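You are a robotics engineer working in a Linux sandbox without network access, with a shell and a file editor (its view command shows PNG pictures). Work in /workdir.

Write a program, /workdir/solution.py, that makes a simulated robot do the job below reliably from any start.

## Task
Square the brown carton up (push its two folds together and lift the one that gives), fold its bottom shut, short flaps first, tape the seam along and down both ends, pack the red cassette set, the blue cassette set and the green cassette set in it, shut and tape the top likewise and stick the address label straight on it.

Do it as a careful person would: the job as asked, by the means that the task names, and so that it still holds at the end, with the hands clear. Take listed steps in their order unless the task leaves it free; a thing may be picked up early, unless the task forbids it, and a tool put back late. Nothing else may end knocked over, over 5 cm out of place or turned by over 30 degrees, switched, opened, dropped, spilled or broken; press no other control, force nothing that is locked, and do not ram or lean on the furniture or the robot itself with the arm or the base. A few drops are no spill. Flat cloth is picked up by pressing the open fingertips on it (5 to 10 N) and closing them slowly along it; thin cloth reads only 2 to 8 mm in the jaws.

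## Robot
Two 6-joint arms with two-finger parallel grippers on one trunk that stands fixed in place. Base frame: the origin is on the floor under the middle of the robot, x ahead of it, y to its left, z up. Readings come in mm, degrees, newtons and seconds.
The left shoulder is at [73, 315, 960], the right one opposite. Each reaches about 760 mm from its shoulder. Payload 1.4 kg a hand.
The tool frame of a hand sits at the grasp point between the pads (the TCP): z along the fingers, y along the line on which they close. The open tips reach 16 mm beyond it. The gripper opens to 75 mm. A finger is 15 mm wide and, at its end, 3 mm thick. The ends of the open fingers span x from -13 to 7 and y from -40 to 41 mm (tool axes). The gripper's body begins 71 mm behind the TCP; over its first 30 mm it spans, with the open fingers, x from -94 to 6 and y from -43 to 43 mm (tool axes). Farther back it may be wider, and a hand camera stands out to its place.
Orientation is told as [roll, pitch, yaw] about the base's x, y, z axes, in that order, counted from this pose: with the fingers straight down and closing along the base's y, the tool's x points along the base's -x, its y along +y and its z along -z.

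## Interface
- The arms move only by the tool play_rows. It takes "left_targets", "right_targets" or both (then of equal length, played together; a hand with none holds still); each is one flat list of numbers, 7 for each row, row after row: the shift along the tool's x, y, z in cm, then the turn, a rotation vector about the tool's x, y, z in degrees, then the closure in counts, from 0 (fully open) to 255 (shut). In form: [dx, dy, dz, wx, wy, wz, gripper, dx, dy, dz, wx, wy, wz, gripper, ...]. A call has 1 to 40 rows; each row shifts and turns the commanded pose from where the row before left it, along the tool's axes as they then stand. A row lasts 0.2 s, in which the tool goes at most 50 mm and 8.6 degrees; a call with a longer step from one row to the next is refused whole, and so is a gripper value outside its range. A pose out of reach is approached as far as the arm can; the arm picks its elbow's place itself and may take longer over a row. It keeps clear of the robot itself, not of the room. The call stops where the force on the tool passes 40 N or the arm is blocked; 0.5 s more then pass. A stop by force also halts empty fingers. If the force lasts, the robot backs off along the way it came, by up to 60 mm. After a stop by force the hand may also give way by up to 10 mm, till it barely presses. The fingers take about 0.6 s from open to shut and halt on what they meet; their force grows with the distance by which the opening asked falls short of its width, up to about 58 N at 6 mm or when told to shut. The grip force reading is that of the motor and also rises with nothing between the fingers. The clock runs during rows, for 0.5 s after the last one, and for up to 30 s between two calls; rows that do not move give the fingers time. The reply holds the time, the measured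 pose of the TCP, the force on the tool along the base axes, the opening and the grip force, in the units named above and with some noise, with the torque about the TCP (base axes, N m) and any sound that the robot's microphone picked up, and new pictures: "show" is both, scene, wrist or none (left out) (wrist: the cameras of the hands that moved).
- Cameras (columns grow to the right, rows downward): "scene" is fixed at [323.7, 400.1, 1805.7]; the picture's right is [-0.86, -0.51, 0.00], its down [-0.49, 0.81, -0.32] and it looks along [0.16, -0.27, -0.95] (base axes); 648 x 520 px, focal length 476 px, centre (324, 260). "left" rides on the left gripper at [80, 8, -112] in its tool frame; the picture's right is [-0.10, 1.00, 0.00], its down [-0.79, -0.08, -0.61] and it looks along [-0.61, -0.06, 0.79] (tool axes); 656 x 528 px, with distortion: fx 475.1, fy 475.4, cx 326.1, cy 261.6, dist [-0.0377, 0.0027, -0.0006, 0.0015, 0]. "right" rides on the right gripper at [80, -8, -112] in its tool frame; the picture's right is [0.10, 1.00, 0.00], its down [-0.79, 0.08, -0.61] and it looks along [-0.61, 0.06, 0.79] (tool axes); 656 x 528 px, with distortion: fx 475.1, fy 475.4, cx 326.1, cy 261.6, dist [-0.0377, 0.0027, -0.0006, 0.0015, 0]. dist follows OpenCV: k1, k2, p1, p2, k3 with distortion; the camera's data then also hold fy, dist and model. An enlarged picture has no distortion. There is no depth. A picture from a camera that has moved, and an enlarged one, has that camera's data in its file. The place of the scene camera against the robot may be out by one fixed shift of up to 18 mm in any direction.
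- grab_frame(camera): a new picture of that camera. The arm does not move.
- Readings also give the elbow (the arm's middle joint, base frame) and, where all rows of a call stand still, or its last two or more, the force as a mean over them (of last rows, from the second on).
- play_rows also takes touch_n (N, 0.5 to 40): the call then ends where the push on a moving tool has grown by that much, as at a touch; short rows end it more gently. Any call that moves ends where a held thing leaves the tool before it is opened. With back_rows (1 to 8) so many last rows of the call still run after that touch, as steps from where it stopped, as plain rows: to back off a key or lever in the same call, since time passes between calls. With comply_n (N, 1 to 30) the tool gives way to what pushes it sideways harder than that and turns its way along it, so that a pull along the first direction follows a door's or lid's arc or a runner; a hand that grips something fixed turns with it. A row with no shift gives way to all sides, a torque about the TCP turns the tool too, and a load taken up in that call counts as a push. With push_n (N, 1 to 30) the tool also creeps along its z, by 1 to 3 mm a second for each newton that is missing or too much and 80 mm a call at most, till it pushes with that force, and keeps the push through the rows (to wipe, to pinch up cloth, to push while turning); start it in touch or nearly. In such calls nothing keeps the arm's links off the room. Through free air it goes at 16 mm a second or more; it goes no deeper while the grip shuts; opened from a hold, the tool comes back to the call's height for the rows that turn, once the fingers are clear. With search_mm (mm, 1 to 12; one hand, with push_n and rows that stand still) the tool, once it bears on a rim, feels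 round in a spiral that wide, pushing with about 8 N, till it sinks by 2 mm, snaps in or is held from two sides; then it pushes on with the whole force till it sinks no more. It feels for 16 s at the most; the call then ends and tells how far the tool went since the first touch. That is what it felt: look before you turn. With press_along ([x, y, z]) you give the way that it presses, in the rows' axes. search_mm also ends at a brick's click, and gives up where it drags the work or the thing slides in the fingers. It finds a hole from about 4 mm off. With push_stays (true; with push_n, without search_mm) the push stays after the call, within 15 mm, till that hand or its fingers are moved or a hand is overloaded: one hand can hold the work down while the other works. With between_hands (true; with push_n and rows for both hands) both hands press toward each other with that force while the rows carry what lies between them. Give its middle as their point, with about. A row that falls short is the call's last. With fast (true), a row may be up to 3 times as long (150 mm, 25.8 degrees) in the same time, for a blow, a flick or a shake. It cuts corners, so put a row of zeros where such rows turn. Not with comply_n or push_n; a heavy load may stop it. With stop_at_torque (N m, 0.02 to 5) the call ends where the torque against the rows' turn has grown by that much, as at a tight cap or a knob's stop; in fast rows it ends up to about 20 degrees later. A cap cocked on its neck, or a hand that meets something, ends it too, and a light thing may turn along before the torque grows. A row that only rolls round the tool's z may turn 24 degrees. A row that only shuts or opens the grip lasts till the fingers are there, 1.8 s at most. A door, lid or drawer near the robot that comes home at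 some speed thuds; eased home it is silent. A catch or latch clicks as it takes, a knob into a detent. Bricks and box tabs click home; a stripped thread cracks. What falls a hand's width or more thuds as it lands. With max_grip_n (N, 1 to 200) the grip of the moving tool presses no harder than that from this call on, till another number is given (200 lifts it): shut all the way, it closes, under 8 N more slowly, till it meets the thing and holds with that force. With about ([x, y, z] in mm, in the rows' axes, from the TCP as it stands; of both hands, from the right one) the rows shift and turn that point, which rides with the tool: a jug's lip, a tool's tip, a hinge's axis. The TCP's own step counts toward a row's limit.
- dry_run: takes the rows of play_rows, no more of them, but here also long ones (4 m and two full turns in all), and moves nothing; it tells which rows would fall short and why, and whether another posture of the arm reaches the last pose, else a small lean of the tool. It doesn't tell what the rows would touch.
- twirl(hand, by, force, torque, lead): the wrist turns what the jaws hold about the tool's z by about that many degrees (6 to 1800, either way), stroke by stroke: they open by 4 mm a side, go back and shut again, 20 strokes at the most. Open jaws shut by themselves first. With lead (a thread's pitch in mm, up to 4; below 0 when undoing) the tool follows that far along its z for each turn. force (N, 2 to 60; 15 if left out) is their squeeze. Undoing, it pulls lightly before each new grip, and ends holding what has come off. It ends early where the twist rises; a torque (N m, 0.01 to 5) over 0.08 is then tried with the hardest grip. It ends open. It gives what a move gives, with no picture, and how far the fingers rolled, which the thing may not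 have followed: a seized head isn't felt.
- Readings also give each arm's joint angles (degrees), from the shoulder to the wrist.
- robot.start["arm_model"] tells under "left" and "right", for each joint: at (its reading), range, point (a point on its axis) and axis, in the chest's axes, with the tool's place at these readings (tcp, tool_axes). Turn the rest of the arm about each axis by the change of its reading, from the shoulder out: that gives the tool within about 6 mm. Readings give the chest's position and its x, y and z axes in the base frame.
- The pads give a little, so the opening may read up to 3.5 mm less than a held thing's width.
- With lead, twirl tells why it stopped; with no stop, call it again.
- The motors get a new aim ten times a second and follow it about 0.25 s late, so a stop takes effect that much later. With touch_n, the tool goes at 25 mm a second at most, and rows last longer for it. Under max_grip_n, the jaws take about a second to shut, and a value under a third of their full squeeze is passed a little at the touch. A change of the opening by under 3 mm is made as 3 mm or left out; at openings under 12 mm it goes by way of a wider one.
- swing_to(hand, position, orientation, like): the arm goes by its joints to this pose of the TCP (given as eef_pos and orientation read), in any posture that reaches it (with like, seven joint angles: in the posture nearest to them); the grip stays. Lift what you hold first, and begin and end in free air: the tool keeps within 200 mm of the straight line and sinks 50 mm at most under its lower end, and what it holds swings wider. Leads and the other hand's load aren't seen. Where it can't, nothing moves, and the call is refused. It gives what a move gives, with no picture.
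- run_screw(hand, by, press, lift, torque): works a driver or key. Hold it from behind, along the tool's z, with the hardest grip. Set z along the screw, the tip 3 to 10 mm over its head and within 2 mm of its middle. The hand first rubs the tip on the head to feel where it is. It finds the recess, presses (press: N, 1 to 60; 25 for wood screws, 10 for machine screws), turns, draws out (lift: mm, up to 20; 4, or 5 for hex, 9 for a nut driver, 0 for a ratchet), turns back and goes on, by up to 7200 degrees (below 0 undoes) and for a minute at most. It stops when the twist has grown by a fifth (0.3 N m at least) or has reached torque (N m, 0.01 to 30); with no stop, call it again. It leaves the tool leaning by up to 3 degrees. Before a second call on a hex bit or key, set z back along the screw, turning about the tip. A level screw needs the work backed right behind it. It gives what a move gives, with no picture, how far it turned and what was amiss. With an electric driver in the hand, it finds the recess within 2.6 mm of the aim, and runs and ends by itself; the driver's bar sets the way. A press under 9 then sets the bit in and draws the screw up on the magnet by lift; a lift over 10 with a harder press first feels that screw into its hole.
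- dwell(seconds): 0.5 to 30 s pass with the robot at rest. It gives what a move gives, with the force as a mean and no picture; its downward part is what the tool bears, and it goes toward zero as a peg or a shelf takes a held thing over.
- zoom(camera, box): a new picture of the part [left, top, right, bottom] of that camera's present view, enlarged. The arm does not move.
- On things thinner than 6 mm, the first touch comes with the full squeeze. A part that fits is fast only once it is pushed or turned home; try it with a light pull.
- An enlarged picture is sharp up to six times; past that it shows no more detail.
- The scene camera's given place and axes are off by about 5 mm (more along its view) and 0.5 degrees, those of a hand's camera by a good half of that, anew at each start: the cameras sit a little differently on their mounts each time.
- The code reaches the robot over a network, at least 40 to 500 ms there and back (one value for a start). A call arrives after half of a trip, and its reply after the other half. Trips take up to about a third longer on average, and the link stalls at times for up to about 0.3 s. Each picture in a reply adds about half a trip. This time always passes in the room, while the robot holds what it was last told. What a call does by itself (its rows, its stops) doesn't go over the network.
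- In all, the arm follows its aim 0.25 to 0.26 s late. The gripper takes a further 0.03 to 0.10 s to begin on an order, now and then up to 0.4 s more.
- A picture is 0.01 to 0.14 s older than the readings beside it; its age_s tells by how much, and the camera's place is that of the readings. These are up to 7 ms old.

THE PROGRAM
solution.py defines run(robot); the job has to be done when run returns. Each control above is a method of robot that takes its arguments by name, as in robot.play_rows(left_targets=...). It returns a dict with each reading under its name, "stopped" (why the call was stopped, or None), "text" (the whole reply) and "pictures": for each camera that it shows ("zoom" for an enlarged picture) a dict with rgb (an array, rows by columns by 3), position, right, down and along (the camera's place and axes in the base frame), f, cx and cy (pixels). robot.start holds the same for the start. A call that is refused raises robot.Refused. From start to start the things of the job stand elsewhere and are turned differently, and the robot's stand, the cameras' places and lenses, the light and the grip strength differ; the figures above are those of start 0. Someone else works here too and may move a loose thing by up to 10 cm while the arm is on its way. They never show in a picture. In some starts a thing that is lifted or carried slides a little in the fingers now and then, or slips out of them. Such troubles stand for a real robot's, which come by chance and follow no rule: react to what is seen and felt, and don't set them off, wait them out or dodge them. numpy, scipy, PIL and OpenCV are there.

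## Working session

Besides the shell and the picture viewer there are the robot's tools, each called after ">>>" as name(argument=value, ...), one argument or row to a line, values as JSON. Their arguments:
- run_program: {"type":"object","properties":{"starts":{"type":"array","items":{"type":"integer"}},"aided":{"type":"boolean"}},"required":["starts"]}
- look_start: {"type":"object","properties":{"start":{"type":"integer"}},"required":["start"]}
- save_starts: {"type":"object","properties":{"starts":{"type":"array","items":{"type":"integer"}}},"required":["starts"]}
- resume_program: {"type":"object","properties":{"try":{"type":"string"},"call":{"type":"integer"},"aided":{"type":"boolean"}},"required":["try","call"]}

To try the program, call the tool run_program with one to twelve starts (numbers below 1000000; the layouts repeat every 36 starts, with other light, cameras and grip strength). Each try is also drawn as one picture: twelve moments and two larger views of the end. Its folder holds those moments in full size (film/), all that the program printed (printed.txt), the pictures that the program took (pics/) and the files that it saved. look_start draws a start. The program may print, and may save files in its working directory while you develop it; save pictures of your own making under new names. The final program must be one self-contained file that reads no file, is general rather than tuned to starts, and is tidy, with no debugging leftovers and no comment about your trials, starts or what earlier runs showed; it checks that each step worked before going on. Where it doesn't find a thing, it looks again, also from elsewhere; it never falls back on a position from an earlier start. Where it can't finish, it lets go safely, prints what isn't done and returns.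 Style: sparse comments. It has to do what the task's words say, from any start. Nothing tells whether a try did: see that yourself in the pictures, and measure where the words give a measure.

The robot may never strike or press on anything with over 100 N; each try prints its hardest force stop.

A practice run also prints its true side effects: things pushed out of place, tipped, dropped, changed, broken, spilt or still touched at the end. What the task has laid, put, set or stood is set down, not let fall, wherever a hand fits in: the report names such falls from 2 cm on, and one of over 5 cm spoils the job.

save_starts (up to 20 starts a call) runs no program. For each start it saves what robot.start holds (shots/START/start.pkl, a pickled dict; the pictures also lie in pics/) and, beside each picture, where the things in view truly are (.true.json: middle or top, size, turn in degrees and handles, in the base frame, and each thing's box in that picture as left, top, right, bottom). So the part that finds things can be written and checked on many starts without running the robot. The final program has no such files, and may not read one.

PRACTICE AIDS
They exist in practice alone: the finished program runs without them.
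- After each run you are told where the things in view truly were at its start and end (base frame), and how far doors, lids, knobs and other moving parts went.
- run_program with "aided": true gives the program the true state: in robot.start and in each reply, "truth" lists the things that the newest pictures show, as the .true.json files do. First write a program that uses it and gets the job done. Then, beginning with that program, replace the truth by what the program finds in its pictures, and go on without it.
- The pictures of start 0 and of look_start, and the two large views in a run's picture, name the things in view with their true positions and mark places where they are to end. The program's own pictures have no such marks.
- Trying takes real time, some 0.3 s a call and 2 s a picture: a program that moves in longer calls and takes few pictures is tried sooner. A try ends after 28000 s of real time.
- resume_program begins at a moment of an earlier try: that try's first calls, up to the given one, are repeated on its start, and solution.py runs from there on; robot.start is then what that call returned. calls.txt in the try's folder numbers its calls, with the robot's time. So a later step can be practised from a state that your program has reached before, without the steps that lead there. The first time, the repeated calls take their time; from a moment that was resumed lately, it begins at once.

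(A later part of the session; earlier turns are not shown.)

```bash
cd /workdir; cat src/flat.py
```

```text
PARTING, LEDGE = np.arange(2, 28, 2.5), 98.0


def flat_point(pose, along, across, height=0.0):
    """A point by its distance from the flat carton's left fold, from the middle of its walls and from the table."""
    local = np.stack(np.broadcast_arrays(np.subtract(along, 100), across, height), -1)
    return vec(*pose[:2], TABLE) + local @ rot(Z, pose[2]).T


def flat_pose(box):
    return vec(*(box.wall((1, -1))[0][:2]), bearing(box.axes[:, 0]))


def lower_tip(R):
    """The end of the lower finger of an open hand."""
    return vec(0, -40.5 * np.sign(R[2, 1]), 16)


def parting_plan(a, pose, blocks):
    """The left hand on the lowest flap's ledge and the right hand raising the right fold a little: score and paths."""
    yaw, angles = pose[2], PARTING
    tips = flat_point(pose, 200 + 135 * cos(angles) + 4.7 * sin(angles), -15, 135 * sin(angles) - 4.7 * cos(angles))
    azimuth, roll = np.array(list(itertools.product((-30, -15, -45, 0), (70, -90))), float).T
    Rs = repeated(hand(yaw + 180 + azimuth, 45, roll), len(angles))
    ends = np.r_[flat_point(pose, 365, -15, (6, 40)), tips[-1:]] - Rs[:, :3] @ TIP
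    score = a.score('right', ends, Rs[:, :3], 0, blocks[1:], blocks[:1], other=False)
    plans = {'right': (np.minimum(score, 10) - np.abs(azimuth + 30) / 20 - (roll < 0), tips - Rs @ TIP, Rs)}
    Rs = repeated(hands([yaw + 90], (50, 46), [90]), len(angles))
    ps = flat_point(pose, LEDGE, np.linspace(-135, -110, len(angles)), 4) - Rs @ lower_tip(Rs[0, 0])
    plans['left'] = np.minimum(a.score('left', ps, Rs, 75, blocks[1:], blocks[:1], other=False), (10, 9)), ps, Rs
    return a.pair(plans, (75, 0))


def pushing_plan(a, pose, shear, blocks):
    """A fingertip against each fold while the right one rises, till the walls are well past square."""
    u, angles = heading(pose[2]), np.r_[np.linspace(min(shear, 50), 60, 13), np.arange(65, 123, 5)]
    late = np.clip((angles - 60) / 30, 0, 1)
    radius = 140 - 15 * late
    tips = {'left': flat_point(pose, np.full(len(angles), -6), 0, 4),
            'right': flat_point(pose, 208 + radius * cos(angles), 0, radius * sin(angles) + np.maximum(14 * late - 10, 6 - radius * sin(angles)))}
    leans = {'left': np.interp(angles, (45, 120), (18, 58)), 'right': np.interp(angles, (75, 120), (0, -25))}
    tilt, roll = np.array(list(itertools.product((0, -10, -20, -30, -40, 10), (90, -90))), float).T[..., None]
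    plans = {}
    for side in SIDES:
        Rs = rot(u, -tilt * np.interp(angles, (10, 100), (0.6, 1))) @ hand(pose[2], leans[side], roll)
        ps = tips[side] - Rs @ TIP
        plans[side] = a.score(side, ps[:, ::4], Rs[:, ::4], 0, blocks[1:], blocks[:1], other=False) - np.abs(tilt[:, 0]) / 10, ps, Rs
    return *a.pair(plans), angles


def flat_block(pose, spare=0.0):
    """The flat carton, with room beyond its left fold for the walls to lean over."""
    return Block(flat_point(pose, 170 - spare / 2, 0, 40), pose[2], (345 + spare, 245, 80))


def opening_tests(b):
    a, fixed = b.a, b.blocks('carton', *ORDER)
    return (lambda pose: min(gap(outline(flat_block(pose, 85)), fixed[1:]) - 5,
                             inside(b.table, flat_point(pose, (0, 115, 340), (-100, -145, -100))).min()) / 2,
            lambda pose: parting_plan(a, pose, fixed)[0], lambda pose: pushing_plan(a, pose, 12, fixed)[0],
            lambda pose: standing_plan(a, lying(*pose, 65), b.standing, fixed)[0])


def opening_place(b):
    """The pose at which the flat carton is best opened and stood up."""
    now, sets = flat_pose(b.box), np.array([outline(b.things[c]) for c in ORDER])
    poses = [now] + [vec(x, y, yaw) for x in range(420, 541, 20) for y in range(-90, 301, 25) for yaw in (-90, -82, -98, -75, -105, -60)]
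    cost = lambda p: (norm(p[:2] - (465, 70)) / 60 + abs(p[2] + 90) / 15 + (p is not now) * (2 + norm(p - now) / 150)
                      + (gap(sets, [flat_block(p, 170)]) < 0).sum() * (0.7 + max(0, p[1] + 520 - b.table[1]) / 30))
    pose, score = first_good(sorted(poses, key=cost), opening_tests(b), 7)
    note('opening', pose, score)
    return pose


def slide_track(b, goal, blocks):
    """Poses along which the flat carton can slide to the goal."""
    now, random = flat_pose(b.box), np.random.default_rng(0)
    goal = vec(*goal[:2], now[2] + wrap(goal[2] - now[2]))
    rim = outline(Block((70, 0, TABLE + 10), 0, (340, 240, 0)), 25)[:, :3]

    def clear(poses):
        points = np.pad(poses[:, None, :2], ((0, 0), (0, 0), (0, 1))) + rim @ np.swapaxes(rot(Z, poses[:, 2]), 1, 2)
        return np.minimum(gap(np.pad(points, ((0, 0), (0, 0), (0, 1))), blocks), inside(b.table, points.mean(1), (100, 150)))

    ends, options = clear(np.array([now, goal])), []
    for attempt in range(300):
        between = now + (goal - now) * random.uniform(0.2, 0.8, 3) + random.normal(0, (40, 70, 8)) if attempt else (now + goal) / 2
        legs = [np.linspace(p, q, int(max(norm(q[:2] - p[:2]) / 12, abs(q[2] - p[2]) / 3)) + 2) for p, q in ((now, between), (between, goal))]
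        track = np.concatenate([legs[0], legs[1][1:]])
        need = np.minimum(22, (ends + 1.5 * np.abs(np.arange(len(track))[:, None] - (0, len(track) - 1))).min(1))
        options.append((len(track) + 5 * max(0, (need - clear(track)).max() - 1), attempt, track))
    return min(options)[2]


def slide(b, track):
    """Presses on the flat carton with both hands and moves it along the track."""
    a, plans, turn, height = b.a, {}, -track[len(track) // 2, 2], WIDTH * sin(b.box.shear)
    for side in SIDES:
        Rs = repeated(hands(range(-90, 91, 30), (8, 25, 42), range(-90, 91, 45)), len(track))
        points = [np.clip(170 * heading(turn - 90 * SIGN[side] + d), (-140, -95, 0), (140, 95, 0)) * f for d in (0, -30, 30) for f in (1, 0.7)]
        tips = np.array([[flat_point(pose, 170 + x, y, 11) for pose in track] for x, y, _ in points])
        ps, Rs = (tips[:, None] - Rs @ TIP).reshape(-1, len(track), 3), np.tile(Rs, (len(points), 1, 1, 1))
        checked = np.linspace(0, len(track) - 1, 4).astype(int)[[0, 0, 1, 2, 3]]
        score = np.minimum(a.score(side, ps[:, checked] + np.outer((20 + height, 0, 0, 0, 0), Z), Rs[:, checked], 0, b.blocks('carton'), other=False), 7)
        on_table = np.repeat(inside(b.table, tips).min(1) > 20, len(ps) // len(points))
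        plans[side] = score - 20 * ~on_table - 4 * Rs[:, 0, 2, 2] + np.repeat(norm(points) / 60, len(ps) // len(points)), ps, Rs
    score, plans = a.pair(plans, count=60)
    note('slide', score, track[0], track[-1])
    a.travel_both({s: (ps[0] + Z * (20 + height), Rs[0]) for s, (ps, Rs) in plans.items()}, (0, 0), b.blocks())
    if b.box_moved():
        return
    paths = {}
    for side, (ps, Rs) in plans.items():
        a.shift(side, -Z * (8 + height), speed=15)
        touch = a.feel(side, -Z, 30)
        drop = Z * (touch - ps[0] - Rs[0] @ TIP)[2] if touch is not None else 0
        paths[side] = [braced(side, p + drop, R, -Z * 8) for p, R in zip(ps, Rs)]
        a.move(side, *paths[side][0], speed=5)
    a.play({s: path + [(path[-1][0] + 7 * unit(path[-1][0] - path[-2][0]), path[-1][1])] for s, path in paths.items()})
    a.play({s: glide(a.aim[s], (ps[-1] + Z * 45, Rs[-1]), 12) for s, (ps, Rs) in plans.items()})
    b.set_box(lying(*track[-1], b.box.shear))


def see_lying(b, *shears):
    """Finds the lying carton again; its walls may stand at any of these angles."""
    pose, others = flat_pose(b.box), b.solids('carton')

    def find(views):
        fitted = lambda guesses: best_fit(lambda k: lying(*k).plates(), guesses, (10, 10, 4, 5), views, 'card', others, 10, least=0.72)
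        found, guesses = fitted([(*pose, shear) for shear in shears]), []
        for shear in shears if found is None else ():
            for x, y, yaw in locate([(plan_of(views, 'card', 10 + 70 * sin(shear), others), (200 + 140 * cos(shear), 240))], count=1):
                yaw = pose[2] + wrap(yaw - pose[2], 180)
                guesses.append((*(vec(x, y, 0) - 70 * cos(shear) * heading(yaw))[:2], yaw, shear))
        return fitted(guesses) if guesses else found

    found = b.search('carton', find, b.box.middle)
    b.set_box(lying(*found[:3], max(found[3], 2)))
    spy(b, 'seen')


def bring_carton(b):
    """Clears the cassette sets away and slides the flat carton to where it can be opened."""
    a, fixed = b.a, b.blocks('carton', *ORDER)
    for _ in range(7):
        glance(b)
        now = flat_pose(b.box)
        off = norm((now - b.opening)[:2]) + 2 * abs(wrap(now[2] - b.opening[2]))
        stays = off < 8 or first_good([now], opening_tests(b), 9)[1] > off / 25 - 0.5
        track = [now] if stays else slide_track(b, b.opening, fixed[1:])
        blocks = [flat_block(track[-1], 85)] + [flat_block(pose) for pose in track] + [Block(b.spot.middle, b.spot.axes, (300, 240, 9))]
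        blocks += [Block(b.standing.middle, yaw, (380, 158, 9)) for yaw in (0, 45, 90, 135)]
        taken = floor_taken(blocks, [parting_plan(a, track[-1], fixed)[1], pushing_plan(a, track[-1], 12, fixed)[1]])
        note('bring', now, b.opening, stays, len(track))
        cleared = clear_away(b, taken, turning_floor(b, b.spot))
        if not stays:
            slide(b, track[np.abs(track[:, 2] - track[0, 2]) <= 62])
        elif not cleared:
            return
        see_lying(b, b.box.shear, 2)
    raise Trouble('the carton does not get to where it can be opened')


def touch_table(a, side, at=TIP):
    """Lowers a fingertip onto the table; returns the height at which it reads there."""
    a.shift(side, -Z * (a.point(side, at)[2] - TABLE - 22), speed=8)
    touch = a.feel(side, -Z, 40, 4, at)
    if touch is None:
        raise Trouble('the table is not where it was seen')
    a.move(side, touch + Z * 7 - a.aim[side][1] @ at, speed=6)
    return touch[2] - TABLE


def find_ledge(a, pose, R):
    """Slides a left fingertip in over the lowest flap, which stands out a little, and sets it down there."""
    at = lower_tip(R)
    level, height = touch_table(a, 'left', at), 5.3
    for attempt in range(5):
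        for across in (-135, -123, -117, -111 + 2 * attempt):
            tip = flat_point(pose, LEDGE, across, level + height)
            a.move('left', tip - R @ at + a.lag('left', at) * (across > -130), speed=5)
            a.settle('left', tip, at, 0.7, Z)
        tip = a.feel('left', -Z, 15, 3, at)
        landing = 0 if tip is None else tip[2] - TABLE - level
        note('ledge', level, height, landing, (a.point('left', at) - flat_point(pose, LEDGE, 0)) @ rot(Z, pose[2]))
        if 1.5 < landing < 5.5:
            return tip
        height += 1.2 * np.sign(3.5 - landing)
        a.shift('left', -R[:, 2] * 16, speed=6)
    return None


def part_layers(b):
    """Flat, the folds take more push than these arms have: holds the lowest flap down and raises the right fold a little."""
    a, pose = b.a, flat_pose(b.box)
    score, plans = parting_plan(a, pose, b.blocks('carton'))
    lean, (ps, Rs), u = plans['left'][1][0], plans['right'], heading(pose[2])
    note('part', score, Rs[0][:, 2], lean[:, 2])
    at = lower_tip(lean)
    a.travel_both({'left': (flat_point(pose, LEDGE, -135, 35) - lean @ at, lean), 'right': (flat_point(pose, 365, -15, 35) - Rs[0] @ TIP, Rs[0])},
                  (75, 0), b.blocks())
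    if b.box_moved():
        return False
    for side in SIDES:
        a.level(side)
    level, tip = touch_table(a, 'right'), find_ledge(a, pose, lean)
    if tip is not None:
        a.move('left', *braced('left', tip + Z * 2 - lean @ at, lean, -Z * 11, at), speed=3)
        low = flat_point(pose, 352, -15, level + 1)
        a.move('right', low - Rs[0] @ TIP, speed=6)
        a.settle('right', low)
        trim = a.lag('right') + Z * level
        path = [braced('right', p + trim, R, -4 * (u * cos(angle) + Z * sin(angle))) for p, R, angle in zip(ps, Rs, PARTING)]
        a.move('right', *path[0], speed=5)
        note('under', level, (a.point('right') - flat_point(pose, 0, 0)) @ rot(Z, pose[2]), (a.point('left', at) - flat_point(pose, LEDGE, 0)) @ rot(Z, pose[2]))
        a.play({'right': path + path[-1:] * 10})
        spy(b, 'lifted')
        a.play({'right': path[:4:-1] + [(ps[5] + trim + u * 25, Rs[0])]})
        a.move('left', tip + Z * 3 - heading(pose[2] + 90) * 4 - lean @ at, lean, speed=4)
        a.shift('left', Z * 4 - heading(pose[2] + 90) * 14, speed=6)
    a.play({s: glide(a.aim[s], (a.aim[s][0] - a.aim[s][1][:, 2] * 50, a.aim[s][1])) for s in SIDES})
    return tip is not None


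def push_folds(b):
    """Pushes the two folds together and lifts the right one as it gives."""
    a, pose = b.a, flat_pose(b.box)
    score, plans, angles = pushing_plan(a, pose, b.box.shear, b.blocks('carton'))
    note('push', score, [Rs[0][:, 2] for _, Rs in plans.values()])
    inward = {s: heading(pose[2]) * -SIGN[s] for s in SIDES}
    a.travel_both({s: (ps[0] - inward[s] * 22 + Z * 30, Rs[0]) for s, (ps, Rs) in plans.items()}, (0, 0), b.blocks())
    if b.box_moved():
        return False
    a.level('left')
    lift = {'left': Z * (touch_table(a, 'left') - 4), 'right': Z * 3}
    a.play({s: glide(a.aim[s], (ps[0] - inward[s] * 15 + lift[s], Rs[0]), 8) for s, (ps, Rs) in plans.items()})
    pushes = np.minimum(11, 3.6 / sin(np.minimum(angles, 90)))
    paths = {s: [braced(s, p + lift[s], R, inward[s] * f - Z * 5 * (s == 'left')) for p, R, f in zip(ps, Rs, pushes)] for s, (ps, Rs) in plans.items()}
    a.play({s: glide(a.aim[s], path[0], 4) for s, path in paths.items()})
    a.play({s: path[:1] * 2 + path + path[-1:] * 10 for s, path in paths.items()})
    spy(b, 'over')
    ps, Rs = plans['right']
    a.play({'right': list(zip(ps, Rs))[:10:-2] + [(ps[10] + Z * 50 - inward['right'] * 20, Rs[10])]})
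    a.shift('left', Z * 30 - inward['left'] * 30)
    return True


def make_room(b):
    see_lying(b, 2)
    bring_carton(b)


def open_carton(b):
    """Opens the flat carton into a tube that lies on its front wall."""
    parted = False
    for _ in range(9):
        bring_carton(b)
        pose, before = flat_pose(b.box), b.box.shear
        if before < 9 and not parted:
            parted = part_layers(b)
            see_lying(b, 6, 14)
            continue
        if push_folds(b):
            b.things['carton'], parted = Block(flat_point(pose, 130, 0, 75), pose[2], (280, 250, 150)), False
            see_lying(b, 60, 45, 25, before)
        else:
            see_lying(b, before)
        if b.box.shear > 48:
            return
    raise Trouble('the carton does not open')
```

```bash
cd /workdir; cat src/motion.py
```

```text
class Trouble(Exception):
    """A step did not work."""


class Blocked(Trouble):
    """An arm was stopped on its way."""


class NoWay(Trouble):
    """An arm has no free way to its place."""


class Slipped(Trouble):
    """A held thing has left the fingers."""


def glide(a, b, speed=30.0, turn=6.0, about=None, steps=None):
    """Poses along the straight way from pose a to pose b; about is the tool point that goes straight."""
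    about = np.zeros(3) if about is None else about
    w = rotvec(a[1].T @ b[1])
    pa, pb = a[0] + a[1] @ about, b[0] + b[1] @ about
    far = max(np.linalg.norm(pb - pa), np.linalg.norm(b[0] - a[0]))
    n = steps or int(max(1, np.ceil(far / speed), np.ceil(np.linalg.norm(w) / turn)))
    path = []
    for t in np.arange(1, n + 1) / n:
        R = a[1] @ from_rotvec(w * t)
        path.append((pa + (pb - pa) * t - R @ about, R))
    return path


def through(stops, speed=30.0, turn=6.0, about=None):
    return [pose for ends in zip(stops, stops[1:]) for pose in glide(*ends, speed, turn, about)]


def holding(pose, grip):
    return pose[0] + pose[1] @ grip[0], pose[1] @ grip[1]


def repeated(Rs, count):
    return np.repeat(Rs[:, None], count, 1)


def first_good(options, tests, enough):
    """The first option that scores enough in all the tests, else the one that does best; and its score."""
    chosen, best = None, -np.inf
    for option in options:
        score = enough
        for test in tests:
            if score > best:
                score = min(score, test(option))
        if score > best:
            chosen, best = option, score
        if best >= enough:
            break
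    return chosen, best


def parked(side):
    return forward(side, vec(-40, -5, 88, 75, 90, 0))[:2]


def shifted(side, pose, d):
    """The pose shifted by d, or by as much of that as the arm reaches with ease."""
    ps = pose[0] + np.outer((1, 0.75, 0.5, 0.25), d)
    return ps[np.argmax(np.minimum(inverse(side, ps, pose[1])[1], 4))], pose[1]


def counts(width):
    return int(np.clip(255 * (1 - width / 75), 0, 255))


class Arms:
    """Keeps the commanded poses of both hands and plays paths on them."""

    def __init__(self, robot):
        self.robot = robot
        self.reply = robot.start
        self.trim = {s: np.zeros(6) for s in SIDES}
        self.weight = {s: None for s in SIDES}
        self.aim = {s: self.pose(s) for s in SIDES}
        self.command = {s: self.told(s) for s in SIDES}
        self.closure = {s: 0 if self.opening(s) > 70 else 255 for s in SIDES}
        self.load = {s: None for s in SIDES}
        self.random = np.random.default_rng(0)
        self.heard = []

    def resume(self):
        """Takes the hands' aims from where they are."""
        self.aim = {s: self.pose(s) for s in SIDES}

    def told(self, side):
        return np.array(self.reply[side + '_eef_pos']), from_rpy(self.reply[side + '_orientation'])

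    def joints(self, side):
        """The true angles of the joints."""
        q = read_joints(side, *self.told(side)) + ZERO[side]
        return q + droop(side, q, self.weight[side])

    def pose(self, side):
        return forward(side, self.joints(side))[:2]

    def opening(self, side):
        return self.reply[side + '_opening']

    def force(self, side):
        return np.array(self.reply.get(side + '_mean force', self.reply[side + '_wrist_force']))

    def borne(self, side, p, R, *closure):
        """The pose to ask for so that the hand with its load comes to (p, R)."""
        q = inverse(side, p, R)[0]
        sag = 0 if self.weight[side] is None else yielding(side, q, *self.weight[side])
        return *read_pose(side, q - droop(side, q, self.weight[side]) - ZERO[side] + sag + self.trim[side]), *closure

    def rows(self, side, path):
        p0, R0 = self.command[side]
        rows = []
        for p, R, *closure in path:
            if closure:
                self.closure[side] = closure[0]
            rows += [*(R0.T @ (p - p0) / 10), *rotvec(R0.T @ R), self.closure[side]]
            p0, R0 = p, R
        return [float(v) for v in rows]

    def refine(self, paths):
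        """Splits the steps that are too long for one row."""
        fine, last = {s: [] for s in paths}, dict(self.command)
        for row in zip(*paths.values()):
            steps = max(len(glide(last[s], pose, 48, 8.3)) for s, pose in zip(paths, row))
            for s, pose in zip(paths, row):
                fine[s] += glide(last[s], pose, steps=steps)[:-1] + [pose]
                last[s] = pose
        return fine

    def play(self, paths, **options):
        """Plays {side: poses} together; returns why it stopped early, or None."""
        count = max(len(p) for p in paths.values())
        paths = {s: list(p) + [p[-1] if p else self.aim[s]] * (count - len(p)) for s, p in paths.items()}
        todo, self.heard, alarms = {s: [self.borne(s, *pose) for pose in p] for s, p in paths.items()}, [], 0
        while any(todo.values()):
            todo = self.refine(todo)
            stopped = self.send({s: p[:40] for s, p in todo.items()}, options)
            lost = re.search(r'row (\d+) \((\w+) hand\): the held thing left', stopped or '')
            if stopped:
                note('STOP', self.reply['time'], stopped)
                self.aim.update({s: self.pose(s) for s in paths})
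            if lost and (alarms == 3 or not self.still_holds(lost[2])):
                raise Slipped('a thing keeps slipping out of the fingers')
            if stopped and not lost:
                return stopped
            todo, alarms = {s: p[int(lost[1]) - 1 if lost else 40:] for s, p in todo.items()}, alarms + bool(lost)
        self.aim.update({s: p[-1][:2] for s, p in paths.items()})
        return None

    def send(self, paths, options):
        self.reply = self.robot.play_rows(**{s + '_targets': self.rows(s, p) for s, p in paths.items()}, **options)
        text, stopped = self.reply['text'], self.reply['stopped']
        self.heard += re.findall(r'\w+', ' '.join(re.findall('heard:(.*)', text)))
        short = re.findall(r'short by ([\d.]+) mm and ([\d.]+) degrees', text)
        amiss = 'would meet' in text or any(float(far) > 6 or float(turn) > 3 for far, turn in short)
        if 'out of reach' in text: note('REACH', text.partition('out of reach')[2][:160].replace('\n', ' '))
        for side in SIDES if stopped else paths:
            self.command[side] = self.told(side) if stopped or amiss else paths[side][-1][:2]
        return stopped or ('out of reach' if amiss else None)

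    def still_holds(self, side):
        """Lets the fingers come to rest and returns whether something is between them."""
        for _ in range(4):
            width, self.reply = self.opening(side), self.robot.dwell(seconds=1)
            if width - self.opening(side) < 1:
                break
        note('holds?', self.opening(side))
        return self.opening(side) > 1.5

    def work(self, paths, **options):
        if self.play(paths, **options) and self.reply['stopped']:
            raise Blocked('a hand is held up at its work')

    def follow(self, side, path, **options):
        """Plays a path through free air, and makes up for it if the arm then stands off its aim."""
        self.trim[side] = np.zeros(6)
        stopped = self.play({side: path}, **options)
        if not stopped and np.abs(self.posture(side) - self.joints(side)).max() > (1.6 if self.weight[side] is None else 4):
            note('resync', side, self.posture(side) - self.joints(side))
            self.command[side] = self.borne(side, *self.pose(side))
            stopped = self.play({side: path[-1:] * 2})
        return stopped

    def level(self, side):
        """In free air: trims the joints until they read as they are meant to."""
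        for _ in range(2):
            self.trim[side] = self.trim[side] + self.posture(side) - self.joints(side)
            self.play({side: [self.aim[side]] * 2})

    def move(self, side, p, R=None, speed=30.0, turn=6.0, about=None, rest=0, **options):
        goal = (np.array(p, float), self.aim[side][1] if R is None else R)
        return self.play({side: glide(self.aim[side], goal, speed, turn, about) + [goal] * rest}, **options)

    def shift(self, side, d, **options):
        return self.move(side, self.aim[side][0] + d, **options)

    def grip(self, side, width, **options):
        self.closure[side] = counts(width)
        self.play({side: [self.aim[side]]}, **options)
        return self.opening(side)

    def hold(self, side, balls, weight=0.0, at=None):
        """Notes what the hand carries: balls round it, and its weight and where that acts, in the tool's axes."""
        self.load[side], self.weight[side] = balls, (Z * weight, at) if weight else None

    def posture(self, side):
        return inverse(side, *self.aim[side])[0]

    def width(self, side):
        return max(self.opening(side), 75 * (1 - self.closure[side] / 255))

    def balls(self, side):
        return arm_balls(side, self.posture(side), self.width(side), self.load[side])

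    def clearance(self, side, q, blocks, other=True):
        balls = arm_balls(side, q, self.width(side), self.load[side])
        clear = np.minimum(gap(balls, blocks), gap_to_self(balls))
        return np.minimum(clear, gap_between(balls, self.balls(OTHER[side]))) if other else clear

    def route(self, side, goal, blocks, margin=25.0):
        """Postures from here to the goal between which the joints can turn evenly without a knock."""
        start = np.clip(self.posture(side), *(LIMITS + (3, -3)).T + ZERO[side])
        ends = np.clip(self.clearance(side, np.array([start, goal]), blocks) - 3, -50, margin)
        tcp = forward(side, np.array([start, goal]))[0]

        def free(a, b, wanted=margin):
            q = np.linspace(a, b, int(np.abs(a - b).max() / 2.5) + 2)
            p = forward(side, q)[0]
            need = np.minimum(wanted, (ends + 0.2 * norm(p[:, None] - tcp)).min(-1))
            return (self.clearance(side, q, blocks) >= need).all()

        if free(start, goal):
            return [start, goal]
        trees = [[start]], [[goal]]
        for pose, tree in zip((self.aim[side], forward(side, goal)), trees):
            outs = pose[0] + np.outer((60, 150, 0, 80, 120), Z) - np.outer((0, 0, 80, 80, 30), pose[1][:, 2])
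            outs = [q for q, room in zip(*inverse(side, outs, pose[1])) if room > 4]
            roomy = [q for q in outs if free(tree[0][0], q)]
            tree += [[tree[0][0], q] for q in roomy or [q for q in outs if free(tree[0][0], q, 8)]]
        pairs = sorted(itertools.product(*trees), key=lambda t: len(t[0]) + len(t[1]))
        for a, b in pairs:
            if free(a[-1], b[-1]):
                return a + b[::-1]
        for attempt in range(400):
            q = (start + goal) / 2 + vec(0, -20, -10, 0, 0, 0) + self.random.normal(0, 12 + attempt / 10, 6)
            q = np.clip(q, LIMITS[:, 0] + 8, LIMITS[:, 1] - 8)
            q[2] = max(q[2], 55)
            if self.clearance(side, q, blocks) < margin or norm(inverse(side, *forward(side, q)[:2])[0] - q) > 1:
                continue
            reached = []
            for tree in trees:
                branch = next((b for b in tree[:12] if free(b[-1], q)), None)
                if branch is not None:
                    reached.append(branch)
                    tree.append(branch + [q])
            if len(reached) == 2:
                return reached[0] + [q] + reached[1][::-1]
        raise NoWay(f'the {side} arm has no free way')

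    def travel_path(self, side, p, R, blocks, speed=42.0, turn=7.5, margin=25.0):
        goal, room = inverse(side, np.array(p, float), R)
        if room < 0 or self.clearance(side, goal, blocks) < -3:
            raise NoWay(f'the {side} arm cannot get to its place')
        stops = self.route(side, goal, blocks, margin)
        q = np.concatenate([np.linspace(a, b, 60) for a, b in zip(stops, stops[1:])])
        ps, Rs, _ = forward(side, q)
        cost = np.maximum.reduce([norm(np.diff(ps, axis=0)) / speed, np.abs(np.diff(q, axis=0)).max(-1) / 12,
                                  norm(rotvec(np.swapaxes(Rs[:-1], 1, 2) @ Rs[1:])) / turn])
        cost = np.concatenate([[0], np.cumsum(cost + 1e-6)])
        at = np.linspace(0, cost[-1], int(cost[-1]) + 2)
        at = np.insert(at, -1, at[-1] - 0.3 * at[1])
        return list(zip(*forward(side, np.column_stack([np.interp(at, cost, j) for j in q.T]))[:2]))

    def travel(self, side, p, R, blocks, margin=25.0):
        for _ in range(3):
            if not self.follow(side, self.travel_path(side, p, R, blocks, margin=margin)) or norm(self.pose(side)[0] - p) < 12:
                return
        raise Blocked(f'the {side} arm is held up on its way')

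    def reach(self, side, p, R, blocks):
        """Travels to a pose, with the other arm parked if it is in the way."""
        try:
            self.travel(side, p, R, blocks)
        except NoWay:
            self.park(OTHER[side], blocks)
            self.travel(side, p, R, blocks)

    def score(self, side, p, R, width, blocks, touched=(), other=True, load=None):
        """How good paths (last but one axis of p) are: joint room and clearance, capped where ample."""
        q, room = inverse(side, p, R)
        score = np.minimum(room.min(-1), 15) - 30 * (np.abs(np.diff(q, axis=-2)) > 120).any((-1, -2))
        for part in np.array_split(np.flatnonzero(score > -5), 1 + room.size // 400):
            balls = arm_balls(side, q[part], width, load)
            clear = np.minimum(gap(balls, blocks), gap_to_self(balls))
            clear = np.minimum(clear, gap(arm_balls(side, q[part], width, tips=False), touched) + 6)
            if other:
                clear = np.minimum(clear, gap_between(balls, self.balls(OTHER[side])) - 4)
            score[part] = np.minimum(score[part], clear.min(-1) * 0.75)
        return score

    def pair(self, plans, widths=(0, 0), count=30):
        """Of each hand's (scores, positions, axes), the best two paths on which the arms stay apart, and their score."""
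        tops = [np.argsort(-plans[s][0])[:count] for s in SIDES]
        moments = np.unique(np.r_[1, np.linspace(0, plans['left'][1].shape[1] - 1, 7)].astype(int))
        left, right = (arm_balls(s, inverse(s, *(x[top][:, moments] for x in plans[s][1:]))[0], width)
                       for s, top, width in zip(SIDES, tops, widths))
        apart = np.array([gap_between(balls, right).min(-1) for balls in left])
        scores = [plans[s][0][top] for s, top in zip(SIDES, tops)]
        total = np.minimum(np.minimum.outer(*scores), (apart - 6) / 2)
        best = np.unravel_index(np.argmax(total + 0.05 * np.add.outer(*scores)), total.shape)
        return total[best], {s: (plans[s][1][top[i]], plans[s][2][top[i]]) for s, top, i in zip(SIDES, tops, best)}

    def lag(self, side, at=TIP):
        (p, R), (aim, axes) = self.pose(side), self.aim[side]
        return aim + axes @ at - p - R @ at

    def feel(self, side, way, far, step=5.0, at=TIP):
        """Creeps along way until the tool's point at stays behind; returns where that point is, or None."""
        free = self.lag(side, at) @ way
        for _ in range(int(np.ceil(far / step))):
            self.shift(side, way * step, speed=step / 2)
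            if self.reply['stopped'] or self.lag(side, at) @ way - free > 2.5:
                p, R = self.pose(side)
                return p + R @ at
        return None

    def park(self, side, blocks):
        try:
            self.travel(side, *parked(side), blocks)
        except NoWay:
            self.travel(side, *parked(side), blocks, margin=8)

    def point(self, side, at=TIP):
        p, R = self.pose(side)
        return p + R @ at

    def settle(self, side, goal, at=TIP, within=0.8, mask=1.0):
        """Corrects the command until the tool's point at reads as goal."""
        for _ in range(4):
            miss = (goal - self.point(side, at)) * mask
            if norm(miss) < within:
                break
            self.shift(side, miss * min(1.0, 8 / norm(miss)), speed=4)

    def travel_both(self, goals, widths, blocks):
        """Brings both hands to their goals, one after the other, in an order that leaves room."""
        self.closure = {s: counts(width) for s, width in zip(SIDES, widths)}
        if any(self.opening(s) > width + 10 for s, width in zip(SIDES, widths)):
            self.play({s: [self.aim[s]] for s in SIDES})
        for first in (*SIDES, None):
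            if first is None:
                first = 'left'
                self.park('right', blocks)
            home = self.aim[first]
            try:
                path = self.travel_path(first, *goals[first], blocks)
                self.aim[first] = goals[first]
                self.travel_path(OTHER[first], *goals[OTHER[first]], blocks)
            except NoWay:
                continue
            finally:
                self.aim[first] = home
            if self.follow(first, path):
                self.travel(first, *goals[first], blocks)
            return self.travel(OTHER[first], *goals[OTHER[first]], blocks)
        raise NoWay('the arms cannot both get to their places')
```

View /workdir/runs/093_start150/film.png

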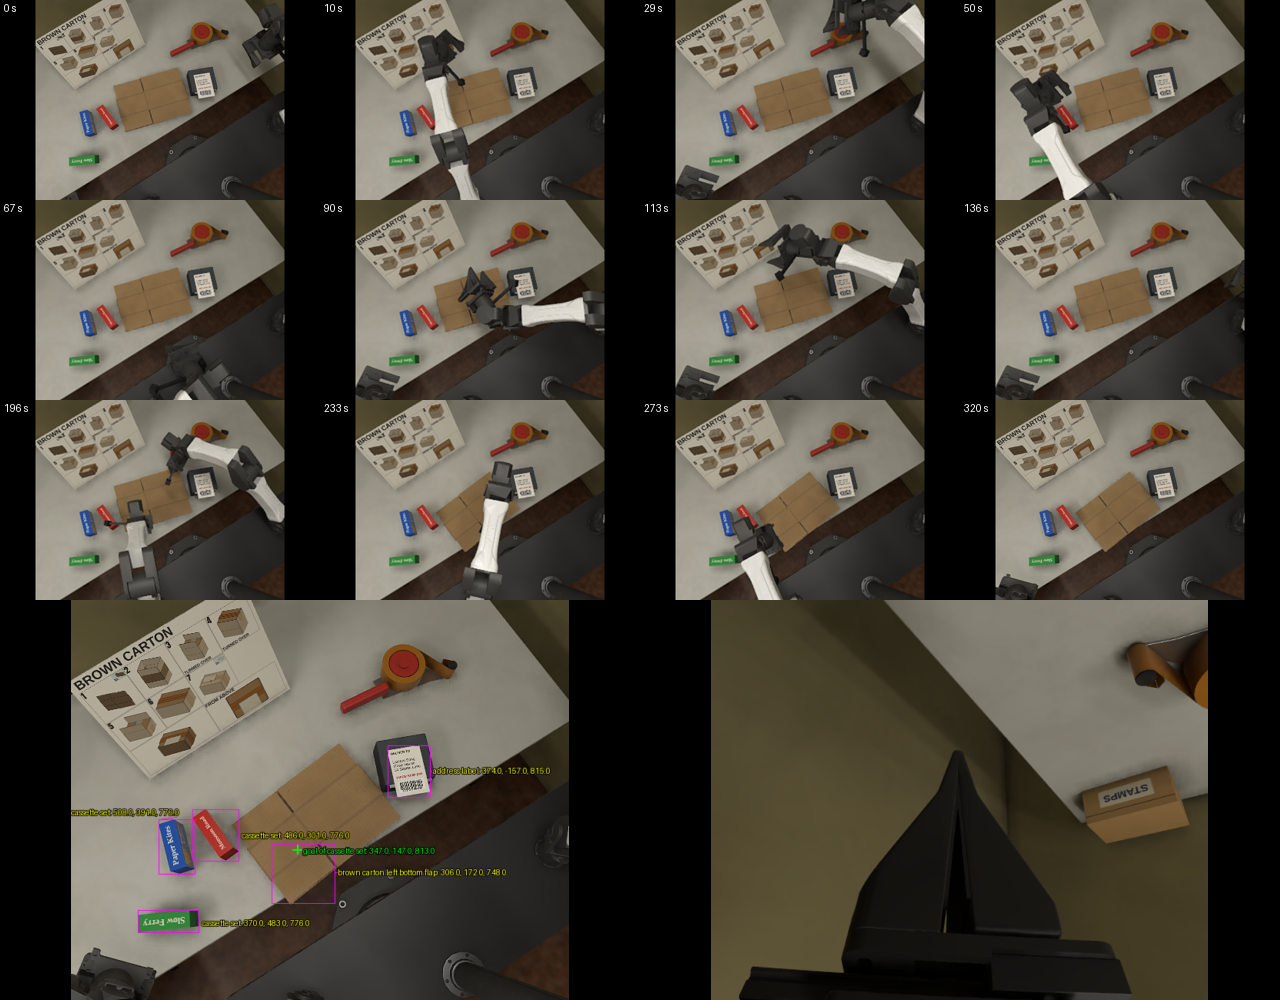

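```bash
cd /workdir; sed -n 95,135p runs/093_start150/calls.txt | cut -c1-260; cat src/bench.py; cat src/main.py; cat src/dbg.py
```

```text
95 135.7 s grab_frame
96 138.0 s play_rows
97 170.5 s play_rows
98 174.2 s play_rows
99 175.2 s dwell
100 175.3 s grab_frame
101 176.4 s dwell
102 176.5 s grab_frame
103 176.6 s zoom
104 177.3 s zoom
105 177.4 s zoom
106 185.8 s play_rows
107 190.2 s play_rows
108 194.2 s play_rows
109 195.3 s dwell
110 195.4 s grab_frame
111 196.5 s dwell
112 196.5 s grab_frame
113 196.7 s zoom
114 197.9 s play_rows
115 198.8 s play_rows
116 199.8 s play_rows
117 200.8 s play_rows
118 201.8 s play_rows
119 202.8 s play_rows
120 203.5 s play_rows
121 204.5 s play_rows
122 205.5 s play_rows
123 206.5 s play_rows
124 207.4 s play_rows
125 211.7 s play_rows
126 213.3 s play_rows
127 216.5 s play_rows
128 220.2 s play_rows
129 221.3 s dwell
130 221.3 s grab_frame
131 222.4 s dwell
132 222.5 s grab_frame
133 222.6 s zoom
134 224.0 s zoom
135 224.1 s zoom
ORDER = ('red', 'blue', 'green')
SIGHTS = ((0, 50, 430), (25, 68, 520), (-25, 38, 480), (0, 78, 600))


class Bench:
    """The robot and what it knows of the things on the table."""

    def __init__(self, robot):
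        self.a = Arms(robot)
        self.e = Eyes(self.a)
        self.things, self.packed, self.eased = {}, [], False
        self.surveyed = self.table = self.box = self.gun = self.gun_home = self.gun_left = None
        self.label = self.label_held = self.label_laid = self.opening = self.standing = self.spot = self.turning = None

    def blocks(self, *without):
        return [TABLE_TOP] + [block for name, block in self.things.items() if not name.startswith(without)]

    def solids(self, *without):
        """What may stand between a camera and a thing."""
        return [Block(b.middle, b.axes, b.size * 0.85) for b in self.blocks(*without)[1:]]

    def set_box(self, box):
        self.box, self.things['carton'] = box, box.body()

    def set_gun(self, pose):
        self.gun = pose
        for name, middle, size in (('gun', (66, 0, 29), (178, 128, 58)), ('gun handle', (-88, -20, 25), (136, 34, 50))):
            self.things[name] = Block(vec(*pose[:2], TABLE) + rot(Z, pose[2]) @ middle, pose[2], size)

    def set_label(self, pose):
        middle = vec(*pose[:2], TABLE + 38) + 14 * heading(pose[2] + 90)
        self.label, self.things['feeder'] = pose, Block(middle, pose[2], (122, 144, 76))

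    def views(self, target, sides=SIDES, sight=SIGHTS[0], size=420.0):
        turn, dip, distance = sight
        for side in sides:
            self.e.aim(side, target, self.blocks(), bearing(target - FOOT[side]) + (10 + turn) * SIGN[side], dip, distance)
        return [self.e.hand(side) for side in sides] + [self.e.scene(target, size)]

    def search(self, name, find, target, sides=SIDES):
        """Looks toward the target from one place after another until find makes the thing out."""
        for turn, sight in enumerate(SIGHTS):
            found = find(self.views(target, sides, sight, 420 + 150 * turn))
            if found is not None:
                return found
        raise Trouble(f'the {name} is not to be seen')

    def find_box(self, views, guesses, loose):
        """The opened carton, in the likeliest of the guessed states, and how far it seems to stand over the table.

        loose tells how far its place, its turn, its shear and its flaps may be out."""
        others, found = self.solids('carton'), []
        for anywhere, guess in itertools.product((False, True), guesses):
            if found and (found[-1][0] > 0.9 or anywhere and guess is guesses[0] and max(f[0] for f in found) > 0.72):
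                break
            for box in elsewhere(views, guess, others) if anywhere else [guess]:
                model = lambda k: box.but(middle=box.middle + k[:3], axes=rot(Z, k[3]) @ box.axes, shear=box.shear + k[4], folds=box.folds + k[5:])
                sigma = np.r_[loose[0], loose[0], 3, loose[1:3], np.where(box.folds == 90, 0.1, loose[3])]
                k, support, _ = fit(lambda k: model(k).plates(), np.zeros(9), sigma, views, 'card', others, 10)
                found.append((support, model(k * (np.arange(9) != 2)), k[2]))
        support, box, lift = max(found, key=lambda f: f[0])
        note('  lift', lift, [f[0] * 100 for f in found])
        return (box, lift) if support > 0.66 else None

    def see_box(self, loose=(6, 3, 0.5, 3), guesses=()):
        """Finds the carton again, as it was last or as in one of the guesses."""
        box, lift = self.search('carton', lambda views: self.find_box(views, [self.box, *guesses], loose), self.box.middle)
        self.e.shift(-0.6 * lift * Z, [self.e.whole])
        self.set_box(box)
        spy(self, 'seen')
        return box

    def box_moved(self, sides=SIDES):
        """With hands about to touch the carton: whether it is no longer where it was seen. If so, they back off."""
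        a, box = self.a, self.box
        views = [self.e.hand(s) for s in sides] + [self.e.scene(box.middle, 520)]
        model = lambda k: box.but(middle=box.middle + k[:3], axes=rot(Z, k[3]) @ box.axes).plates()
        off, support, length = fit(model, (0, 0, 0, 0), (4, 4, 2, 1.5), views, 'card', self.solids('carton'), 10)
        note('moved?', off, support * 100, length)
        moved = length > 100 and (support < 0.5 or norm(off * (1, 1, 0, 1)) > 8)
        if moved:
            a.play({s: glide(a.aim[s], shifted(s, a.aim[s], Z * 40)) for s in sides})
        return moved

    def get_bearings(self):
        self.surveyed, marks = self.e.survey()
        self.table, self.things['leaflet'] = find_table(self.surveyed), find_leaflet(marks)

    def take_stock(self):
        views, behind = self.surveyed, self.solids('carton', 'gun', 'feeder', *ORDER)

        def found(name, find):
            for x, y in ((350, 300), (350, -300), (550, 450), (550, -450), (450, 0), (450, 0)):
                pose = find()
                if pose is not None:
                    return pose
                side = 'left' if y >= 0 else 'right'
                views.append(self.e.look(side, vec(x, y, TABLE), self.blocks() + [UNKNOWN], 0, 66, 480))
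            raise Trouble(f'the {name} is not to be seen')

        flat = found('carton', lambda: find_flat(views, behind))
        self.set_gun(found('tape gun', lambda: find_gun(views, behind)))
        self.gun_home = self.gun_left = self.gun
        sets = [found(f'{c} cassette set', lambda: find_cassette(views, c, behind, self.blocks())) for c in ORDER]
        self.e.shift(-Z * np.mean([flat[3], np.median(sets, 0)[3] - 1]), views)
        self.set_box(lying(*flat[:3]))
        self.set_label(found('label', lambda: find_label(views, self.table, behind)))
        self.things.update({c: cassette(*pose[:3]) for c, pose in zip(ORDER, sets)})
def work_spot(b, height, under):
    """Where the standing carton is best folded and taped."""
    a, blocks = b.a, b.blocks('carton', *ORDER)
    places = sorted(itertools.product(range(410, 561, 15), range(-150, 101, 20), range(-55, -14, 5)),
                    key=lambda p: norm(vec(p[0] - 485, p[1] + 50, (p[2] + 40) * 4)))

    def room(box):
        rim = outline(Block((*box.middle[:2], TABLE + 30), box.axes, box.body().size))
        return min(inside(b.table, rim).min() - 10, gap(rim, blocks[1:]) - 25)

    spot, score = first_good((Carton((x, y, TABLE + height), yaw, under=[under] * 4) for x, y, yaw in places),
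                             (room, lambda box: 9 - gun_hindrance(b, box), lambda box: taping_plan(a, box, b.blocks('carton', 'gun', *ORDER))[0],
                              lambda box: first_plan(a, box, blocks)[0] + 4,
                              lambda box: straddle_plan(a, box, blocks)[0] + 1, lambda box: pressing_plan(a, box, blocks)[0] + 1,
                              lambda box: squaring_plan(a, tube_track(box.but(shear=76), box, 140, box), blocks)[0] + 3 if under == 0 else 8), 8)
    note('spot', score, place_of(spot))
    return spot


def find_things(b):
    b.take_stock()
    b.spot, b.turning = work_spot(b, 119, 0), turning_place(b)
    b.standing = standing_place(b)
    b.opening = opening_place(b)


def shut_top(b):
    b.spot = work_spot(b, 50, 90)
    shut(b)


STEPS = (('survey the table', Bench.get_bearings), ('find the things', find_things), ('make room', make_room),
         ('open the carton', open_carton), ('stand it up', stand_up), ('square it', square), ('fold the bottom shut', shut),
         ('tape the bottom', tape), ('turn it over', turn_over), ('pack it', pack), ('fold the top shut', shut_top),
         ('tape the top', tape), ('stick the label on', stick_label))


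def let_go(b):
    """Sets down what the hands hold, except the label, takes them off the carton and parks them."""
    a = b.a
    sides = SIDES if b.label_held is None else ['left']
    for side in sides:
        if side == 'right' and a.weight[side] is not None:
            a.shift(side, Z * 60)
            put_gun_back(b)
        if a.load[side] is not None:
            a.feel(side, -Z, 220)
            a.hold(side, None)
        a.move(side, *a.pose(side))
        if a.point(side)[2] < TABLE + 250:
            a.grip(side, min(75, a.opening(side) + 12))
            a.shift(side, Z * 20 - a.aim[side][1][:, 2] * 60, speed=12)
    for side in sides:
        a.park(side, b.blocks())


def look_again(b):
    if b.opening is None:
        return
    if is_lying(b.box):
        see_lying(b, b.box.shear, 2, 30, 60)
    else:
        see_flaps(b)
    glance(b)


def attempt(b, *actions):
    """Does the actions in turn; returns what went wrong, or None."""
    try:
        for action in actions:
            action(b)
    except (Trouble, b.a.robot.Refused) as trouble:
        note('TROUBLE', repr(trouble), ' '.join(f.name for f in traceback.extract_tb(trouble.__traceback__)[1:]))
        return trouble
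    return None


def run(robot):
    b = Bench(robot)
    for i, (_, step) in enumerate(STEPS):
        trouble = attempt(b, step)
        for last in (False, False, True):
            if trouble is None:
                break
            if last or isinstance(trouble, Slipped):
                b.label_held = None
            attempt(b, let_go)
            if last:
                print(f'Stopped because {trouble}. Not done: ' + '; '.join(name for name, _ in STEPS[i:]))
                return
            trouble = attempt(b, look_again, step)
    print('The carton is packed, taped and labelled.')
np.set_printoptions(precision=1,suppress=True,linewidth=200)
import pickle,copy,time,traceback
_log=open('log.txt','w')
def fmt(x):
    if isinstance(x,(float,np.floating)): return '%.1f'%x
    if isinstance(x,np.ndarray): return np.array2string(x,precision=2 if np.abs(x).max(initial=0)<1.01 else 1,suppress_small=True).replace('\n','')
    if isinstance(x,(list,tuple)): return '('+' '.join(map(fmt,x))+')'
    if isinstance(x,dict): return ' '.join(f'{k}={fmt(v)}' for k,v in x.items())
    return str(x)
def note(*a): print(*map(fmt,a),file=_log,flush=True)
FAKE=False; SUPPORT=[0]; _B=[None]; _T=[None]
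class Tap:
    def __init__(s,r,n=0): s.r,s.n,s.truth,s.last=r,n,[],None; _T[0]=s
    def __getattr__(s,n):
        f=getattr(s.r,n)
        if n in('start','Refused'): return f
        def g(**k):
            s.n+=1; r=f(**k)
            if r.get('pictures'): s.truth=r.get('truth',[])
            h=[l for l in r.get('text','').split('\n') if l.startswith('heard')]
            if h: note('   call',s.n,*h)
            return r
        return g
def ang(T):
    d={t['name'].replace('brown carton ',''):t['now'] for t in T if 'now' in t}
    w=[v if k[0] in 'lr' else 180-v for k,v in d.items() if 'wall' in k]
    f=' '.join(k[0].upper()+k.split()[1][0]+':%d'%round(v) for k,v in sorted(d.items(),key=lambda kv:kv[0].split()[1]+kv[0]) if 'flap' in k and abs(v)>=1)
    c={t['name'][13:]:t for t in T if t['name'].startswith('brown carton')}
    mid=[np.add(c[p]['centre'],c[q]['centre'])/2 for p,q in(('','back wall'),('left wall','right wall')) if p in c and q in c]
    return 'W',w[0] if w else None,f,mid[:1] or [t['centre'] for k,t in c.items() if k==''],[(t['yaw'],t['tilt']) for k,t in c.items() if k=='']
def spy(b,tag=''):
    a=b.a
    if FAKE: return
    if tag=='seen': note('  seen',b.box.middle,bearing(b.box.axes[:,0]),b.box.shear,b.box.folds,'|',*ang(_T[0].truth)); return
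    if SPY: a.robot.zoom(camera='scene',box=_box(b,b.box.middle,520))
    note('  #%d'%_T[0].n,tag,*(ang(_T[0].truth) if SPY else ()),*[(s[0],a.lag(s).round().astype(int).tolist(),a.force(s).round().astype(int).tolist(),a.opening(s)) for s in SIDES])
def gspy(b,grip,tag=''):
    if FAKE: return
    a=b.a; p,R=a.pose('right'); G=R@grip[1].T; p=p-G@grip[0]; box=b.box; loc=lambda p,m,A:((p-m)@A-vec(0,0,49.5)).round().astype(int).tolist(); out=[]
    if SPY:
        a.robot.zoom(camera='scene',box=_box(b,(box.middle+p)/2,600)); t=thing('red tape gun'); W=ang(_T[0].truth)
        if t and W[3] and W[4]:
            d=t[0]['tilt']-np.degrees(np.arccos(G[2,2])); GT=rot(np.cross(Z,G[:,2]),d)@G; yaw=bearing(box.axes[:,0]); yaw+=wrap(W[4][0][0]-yaw,180)
            out=['true',loc(np.array(t[0]['centre'])+GT@ROLLER,W[3][0],rot(Z,yaw)),'dtilt',d,W[2],W[3][0],W[4][0][0]]
    note('  #%d'%_T[0].n,tag,'roller',loc(p,box.middle,box.axes),*out,'F',(a.force('right')@box.axes).round(),(a.force('left')@box.axes).round(),a.opening('right'))
def _box(b,middle,size):
    w=b.e.whole; full=vec(*w.rgb.shape[1::-1]); half=full/2*np.clip(size*w.K[0,0]/norm(middle-w.p)/full[1],1/6,.99); c=np.clip(w.project(middle),half,full-half)
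    return [int(v) for v in(*(c-half),*(c+half))]
def thing(name): return [t for t in _T[0].truth if t['name']==name]
_view0=Eyes.view
def _view(self,source,picture):
    v=_view0(self,source,picture); v.truth=_T[0].truth; v.t=self.a.reply['time']; v.n=_T[0].n; v.cal=dict(FOOT),dict(ZERO),copy.deepcopy(self.error),dict(self.white)
    if not FAKE:
        with open('views.pkl','ab') as f: pickle.dump({k:(cv2.imencode('.jpg',x,[1,97])[1] if k=='rgb' else x) for k,x in vars(v).items() if k not in('masks','free')},f)
    return v
Eyes.view=_view
def enc(x):
    if isinstance(x,(Block,Carton,View)): return ('@',type(x).__name__,{k:v for k,v in vars(x).items() if k not in('masks','free','truth','cal')})
    if isinstance(x,dict): return {k:enc(v) for k,v in x.items()}
    return x
def dec(x):
    if isinstance(x,tuple) and len(x)==3 and isinstance(x[0],str) and x[0]=='@':
        o=object.__new__(globals()[x[1]]); vars(o).update(x[2]); return o
    if isinstance(x,dict): return {k:dec(v) for k,v in x.items()}
    return x
def save(b,name):
    if FAKE: return
    st=dict(b={k:v for k,v in vars(b).items() if k not in('a','e','surveyed')},a={k:v for k,v in vars(b.a).items() if k not in('robot','reply')},
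            e={k:v for k,v in vars(b.e).items() if k not in('a','robot')},FOOT=dict(FOOT),ZERO=dict(ZERO),reply={k:v for k,v in b.a.reply.items() if k!='pictures'},call=_T[0].n)
    pickle.dump(enc(st),open(f'ck_{name}.pkl','wb')); note('== checkpoint',name,'call',_T[0].n,'t',b.a.reply['time'],'cpu',time.process_time())
def resumed(robot,path):
    st=dec(pickle.load(open(path,'rb'))); FOOT.update(st['FOOT']); ZERO.update(st['ZERO'])
    if FAKE: robot.put(st['reply'])
    b=object.__new__(Bench); b.a=object.__new__(Arms); b.e=object.__new__(Eyes)
    b.label_held=b.label_laid=None; b.eased=False; vars(b).update(st['b']); b.gun_left=b.gun; b.gun_home=b.gun if b.gun_home is None else b.gun_home; vars(b.a).update(st['a']); vars(b.e).update(st['e'])
    b.a.robot=b.e.robot=Tap(robot,st['call']); b.a.reply=st['reply']; b.e.a=b.a; b.e.place(b.e.whole)
    return b
def run(robot):
    b=_B[0]=resumed(robot,FROM) if FROM else Bench(Tap(robot))
    try:
        for i,(name,step) in enumerate(STEPS):
            if FIRST_STEP<=i<=LAST_STEP:
                note('>>',i,name)
                if FAKE: step(b); continue
                trouble=attempt(b,step)
                for last in (False,False,True):
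                    if trouble is None: break
                    if last or isinstance(trouble,Slipped): b.label_held=None
                    attempt(b,let_go)
                    if last: note('GAVE UP',trouble); return
                    trouble=attempt(b,look_again,step)
                save(b,i)
        if 'extra' in globals(): extra(b); save(b,'x')
        note('DONE')
    except Exception:
        note(traceback.format_exc()[-900:])
        if FAKE: raise
def lspy(b,tag=''):
    if FAKE: return
    a=b.a
    if SPY: a.robot.zoom(camera='scene',box=_box(b,a.point('right'),330))
    note('  #%d'%_T[0].n,tag,'tip',a.point('right'),[(t['centre'],t['yaw'],t['tilt']) for t in thing('address label')] if SPY else '',a.lag('right'),a.opening('right'))
```

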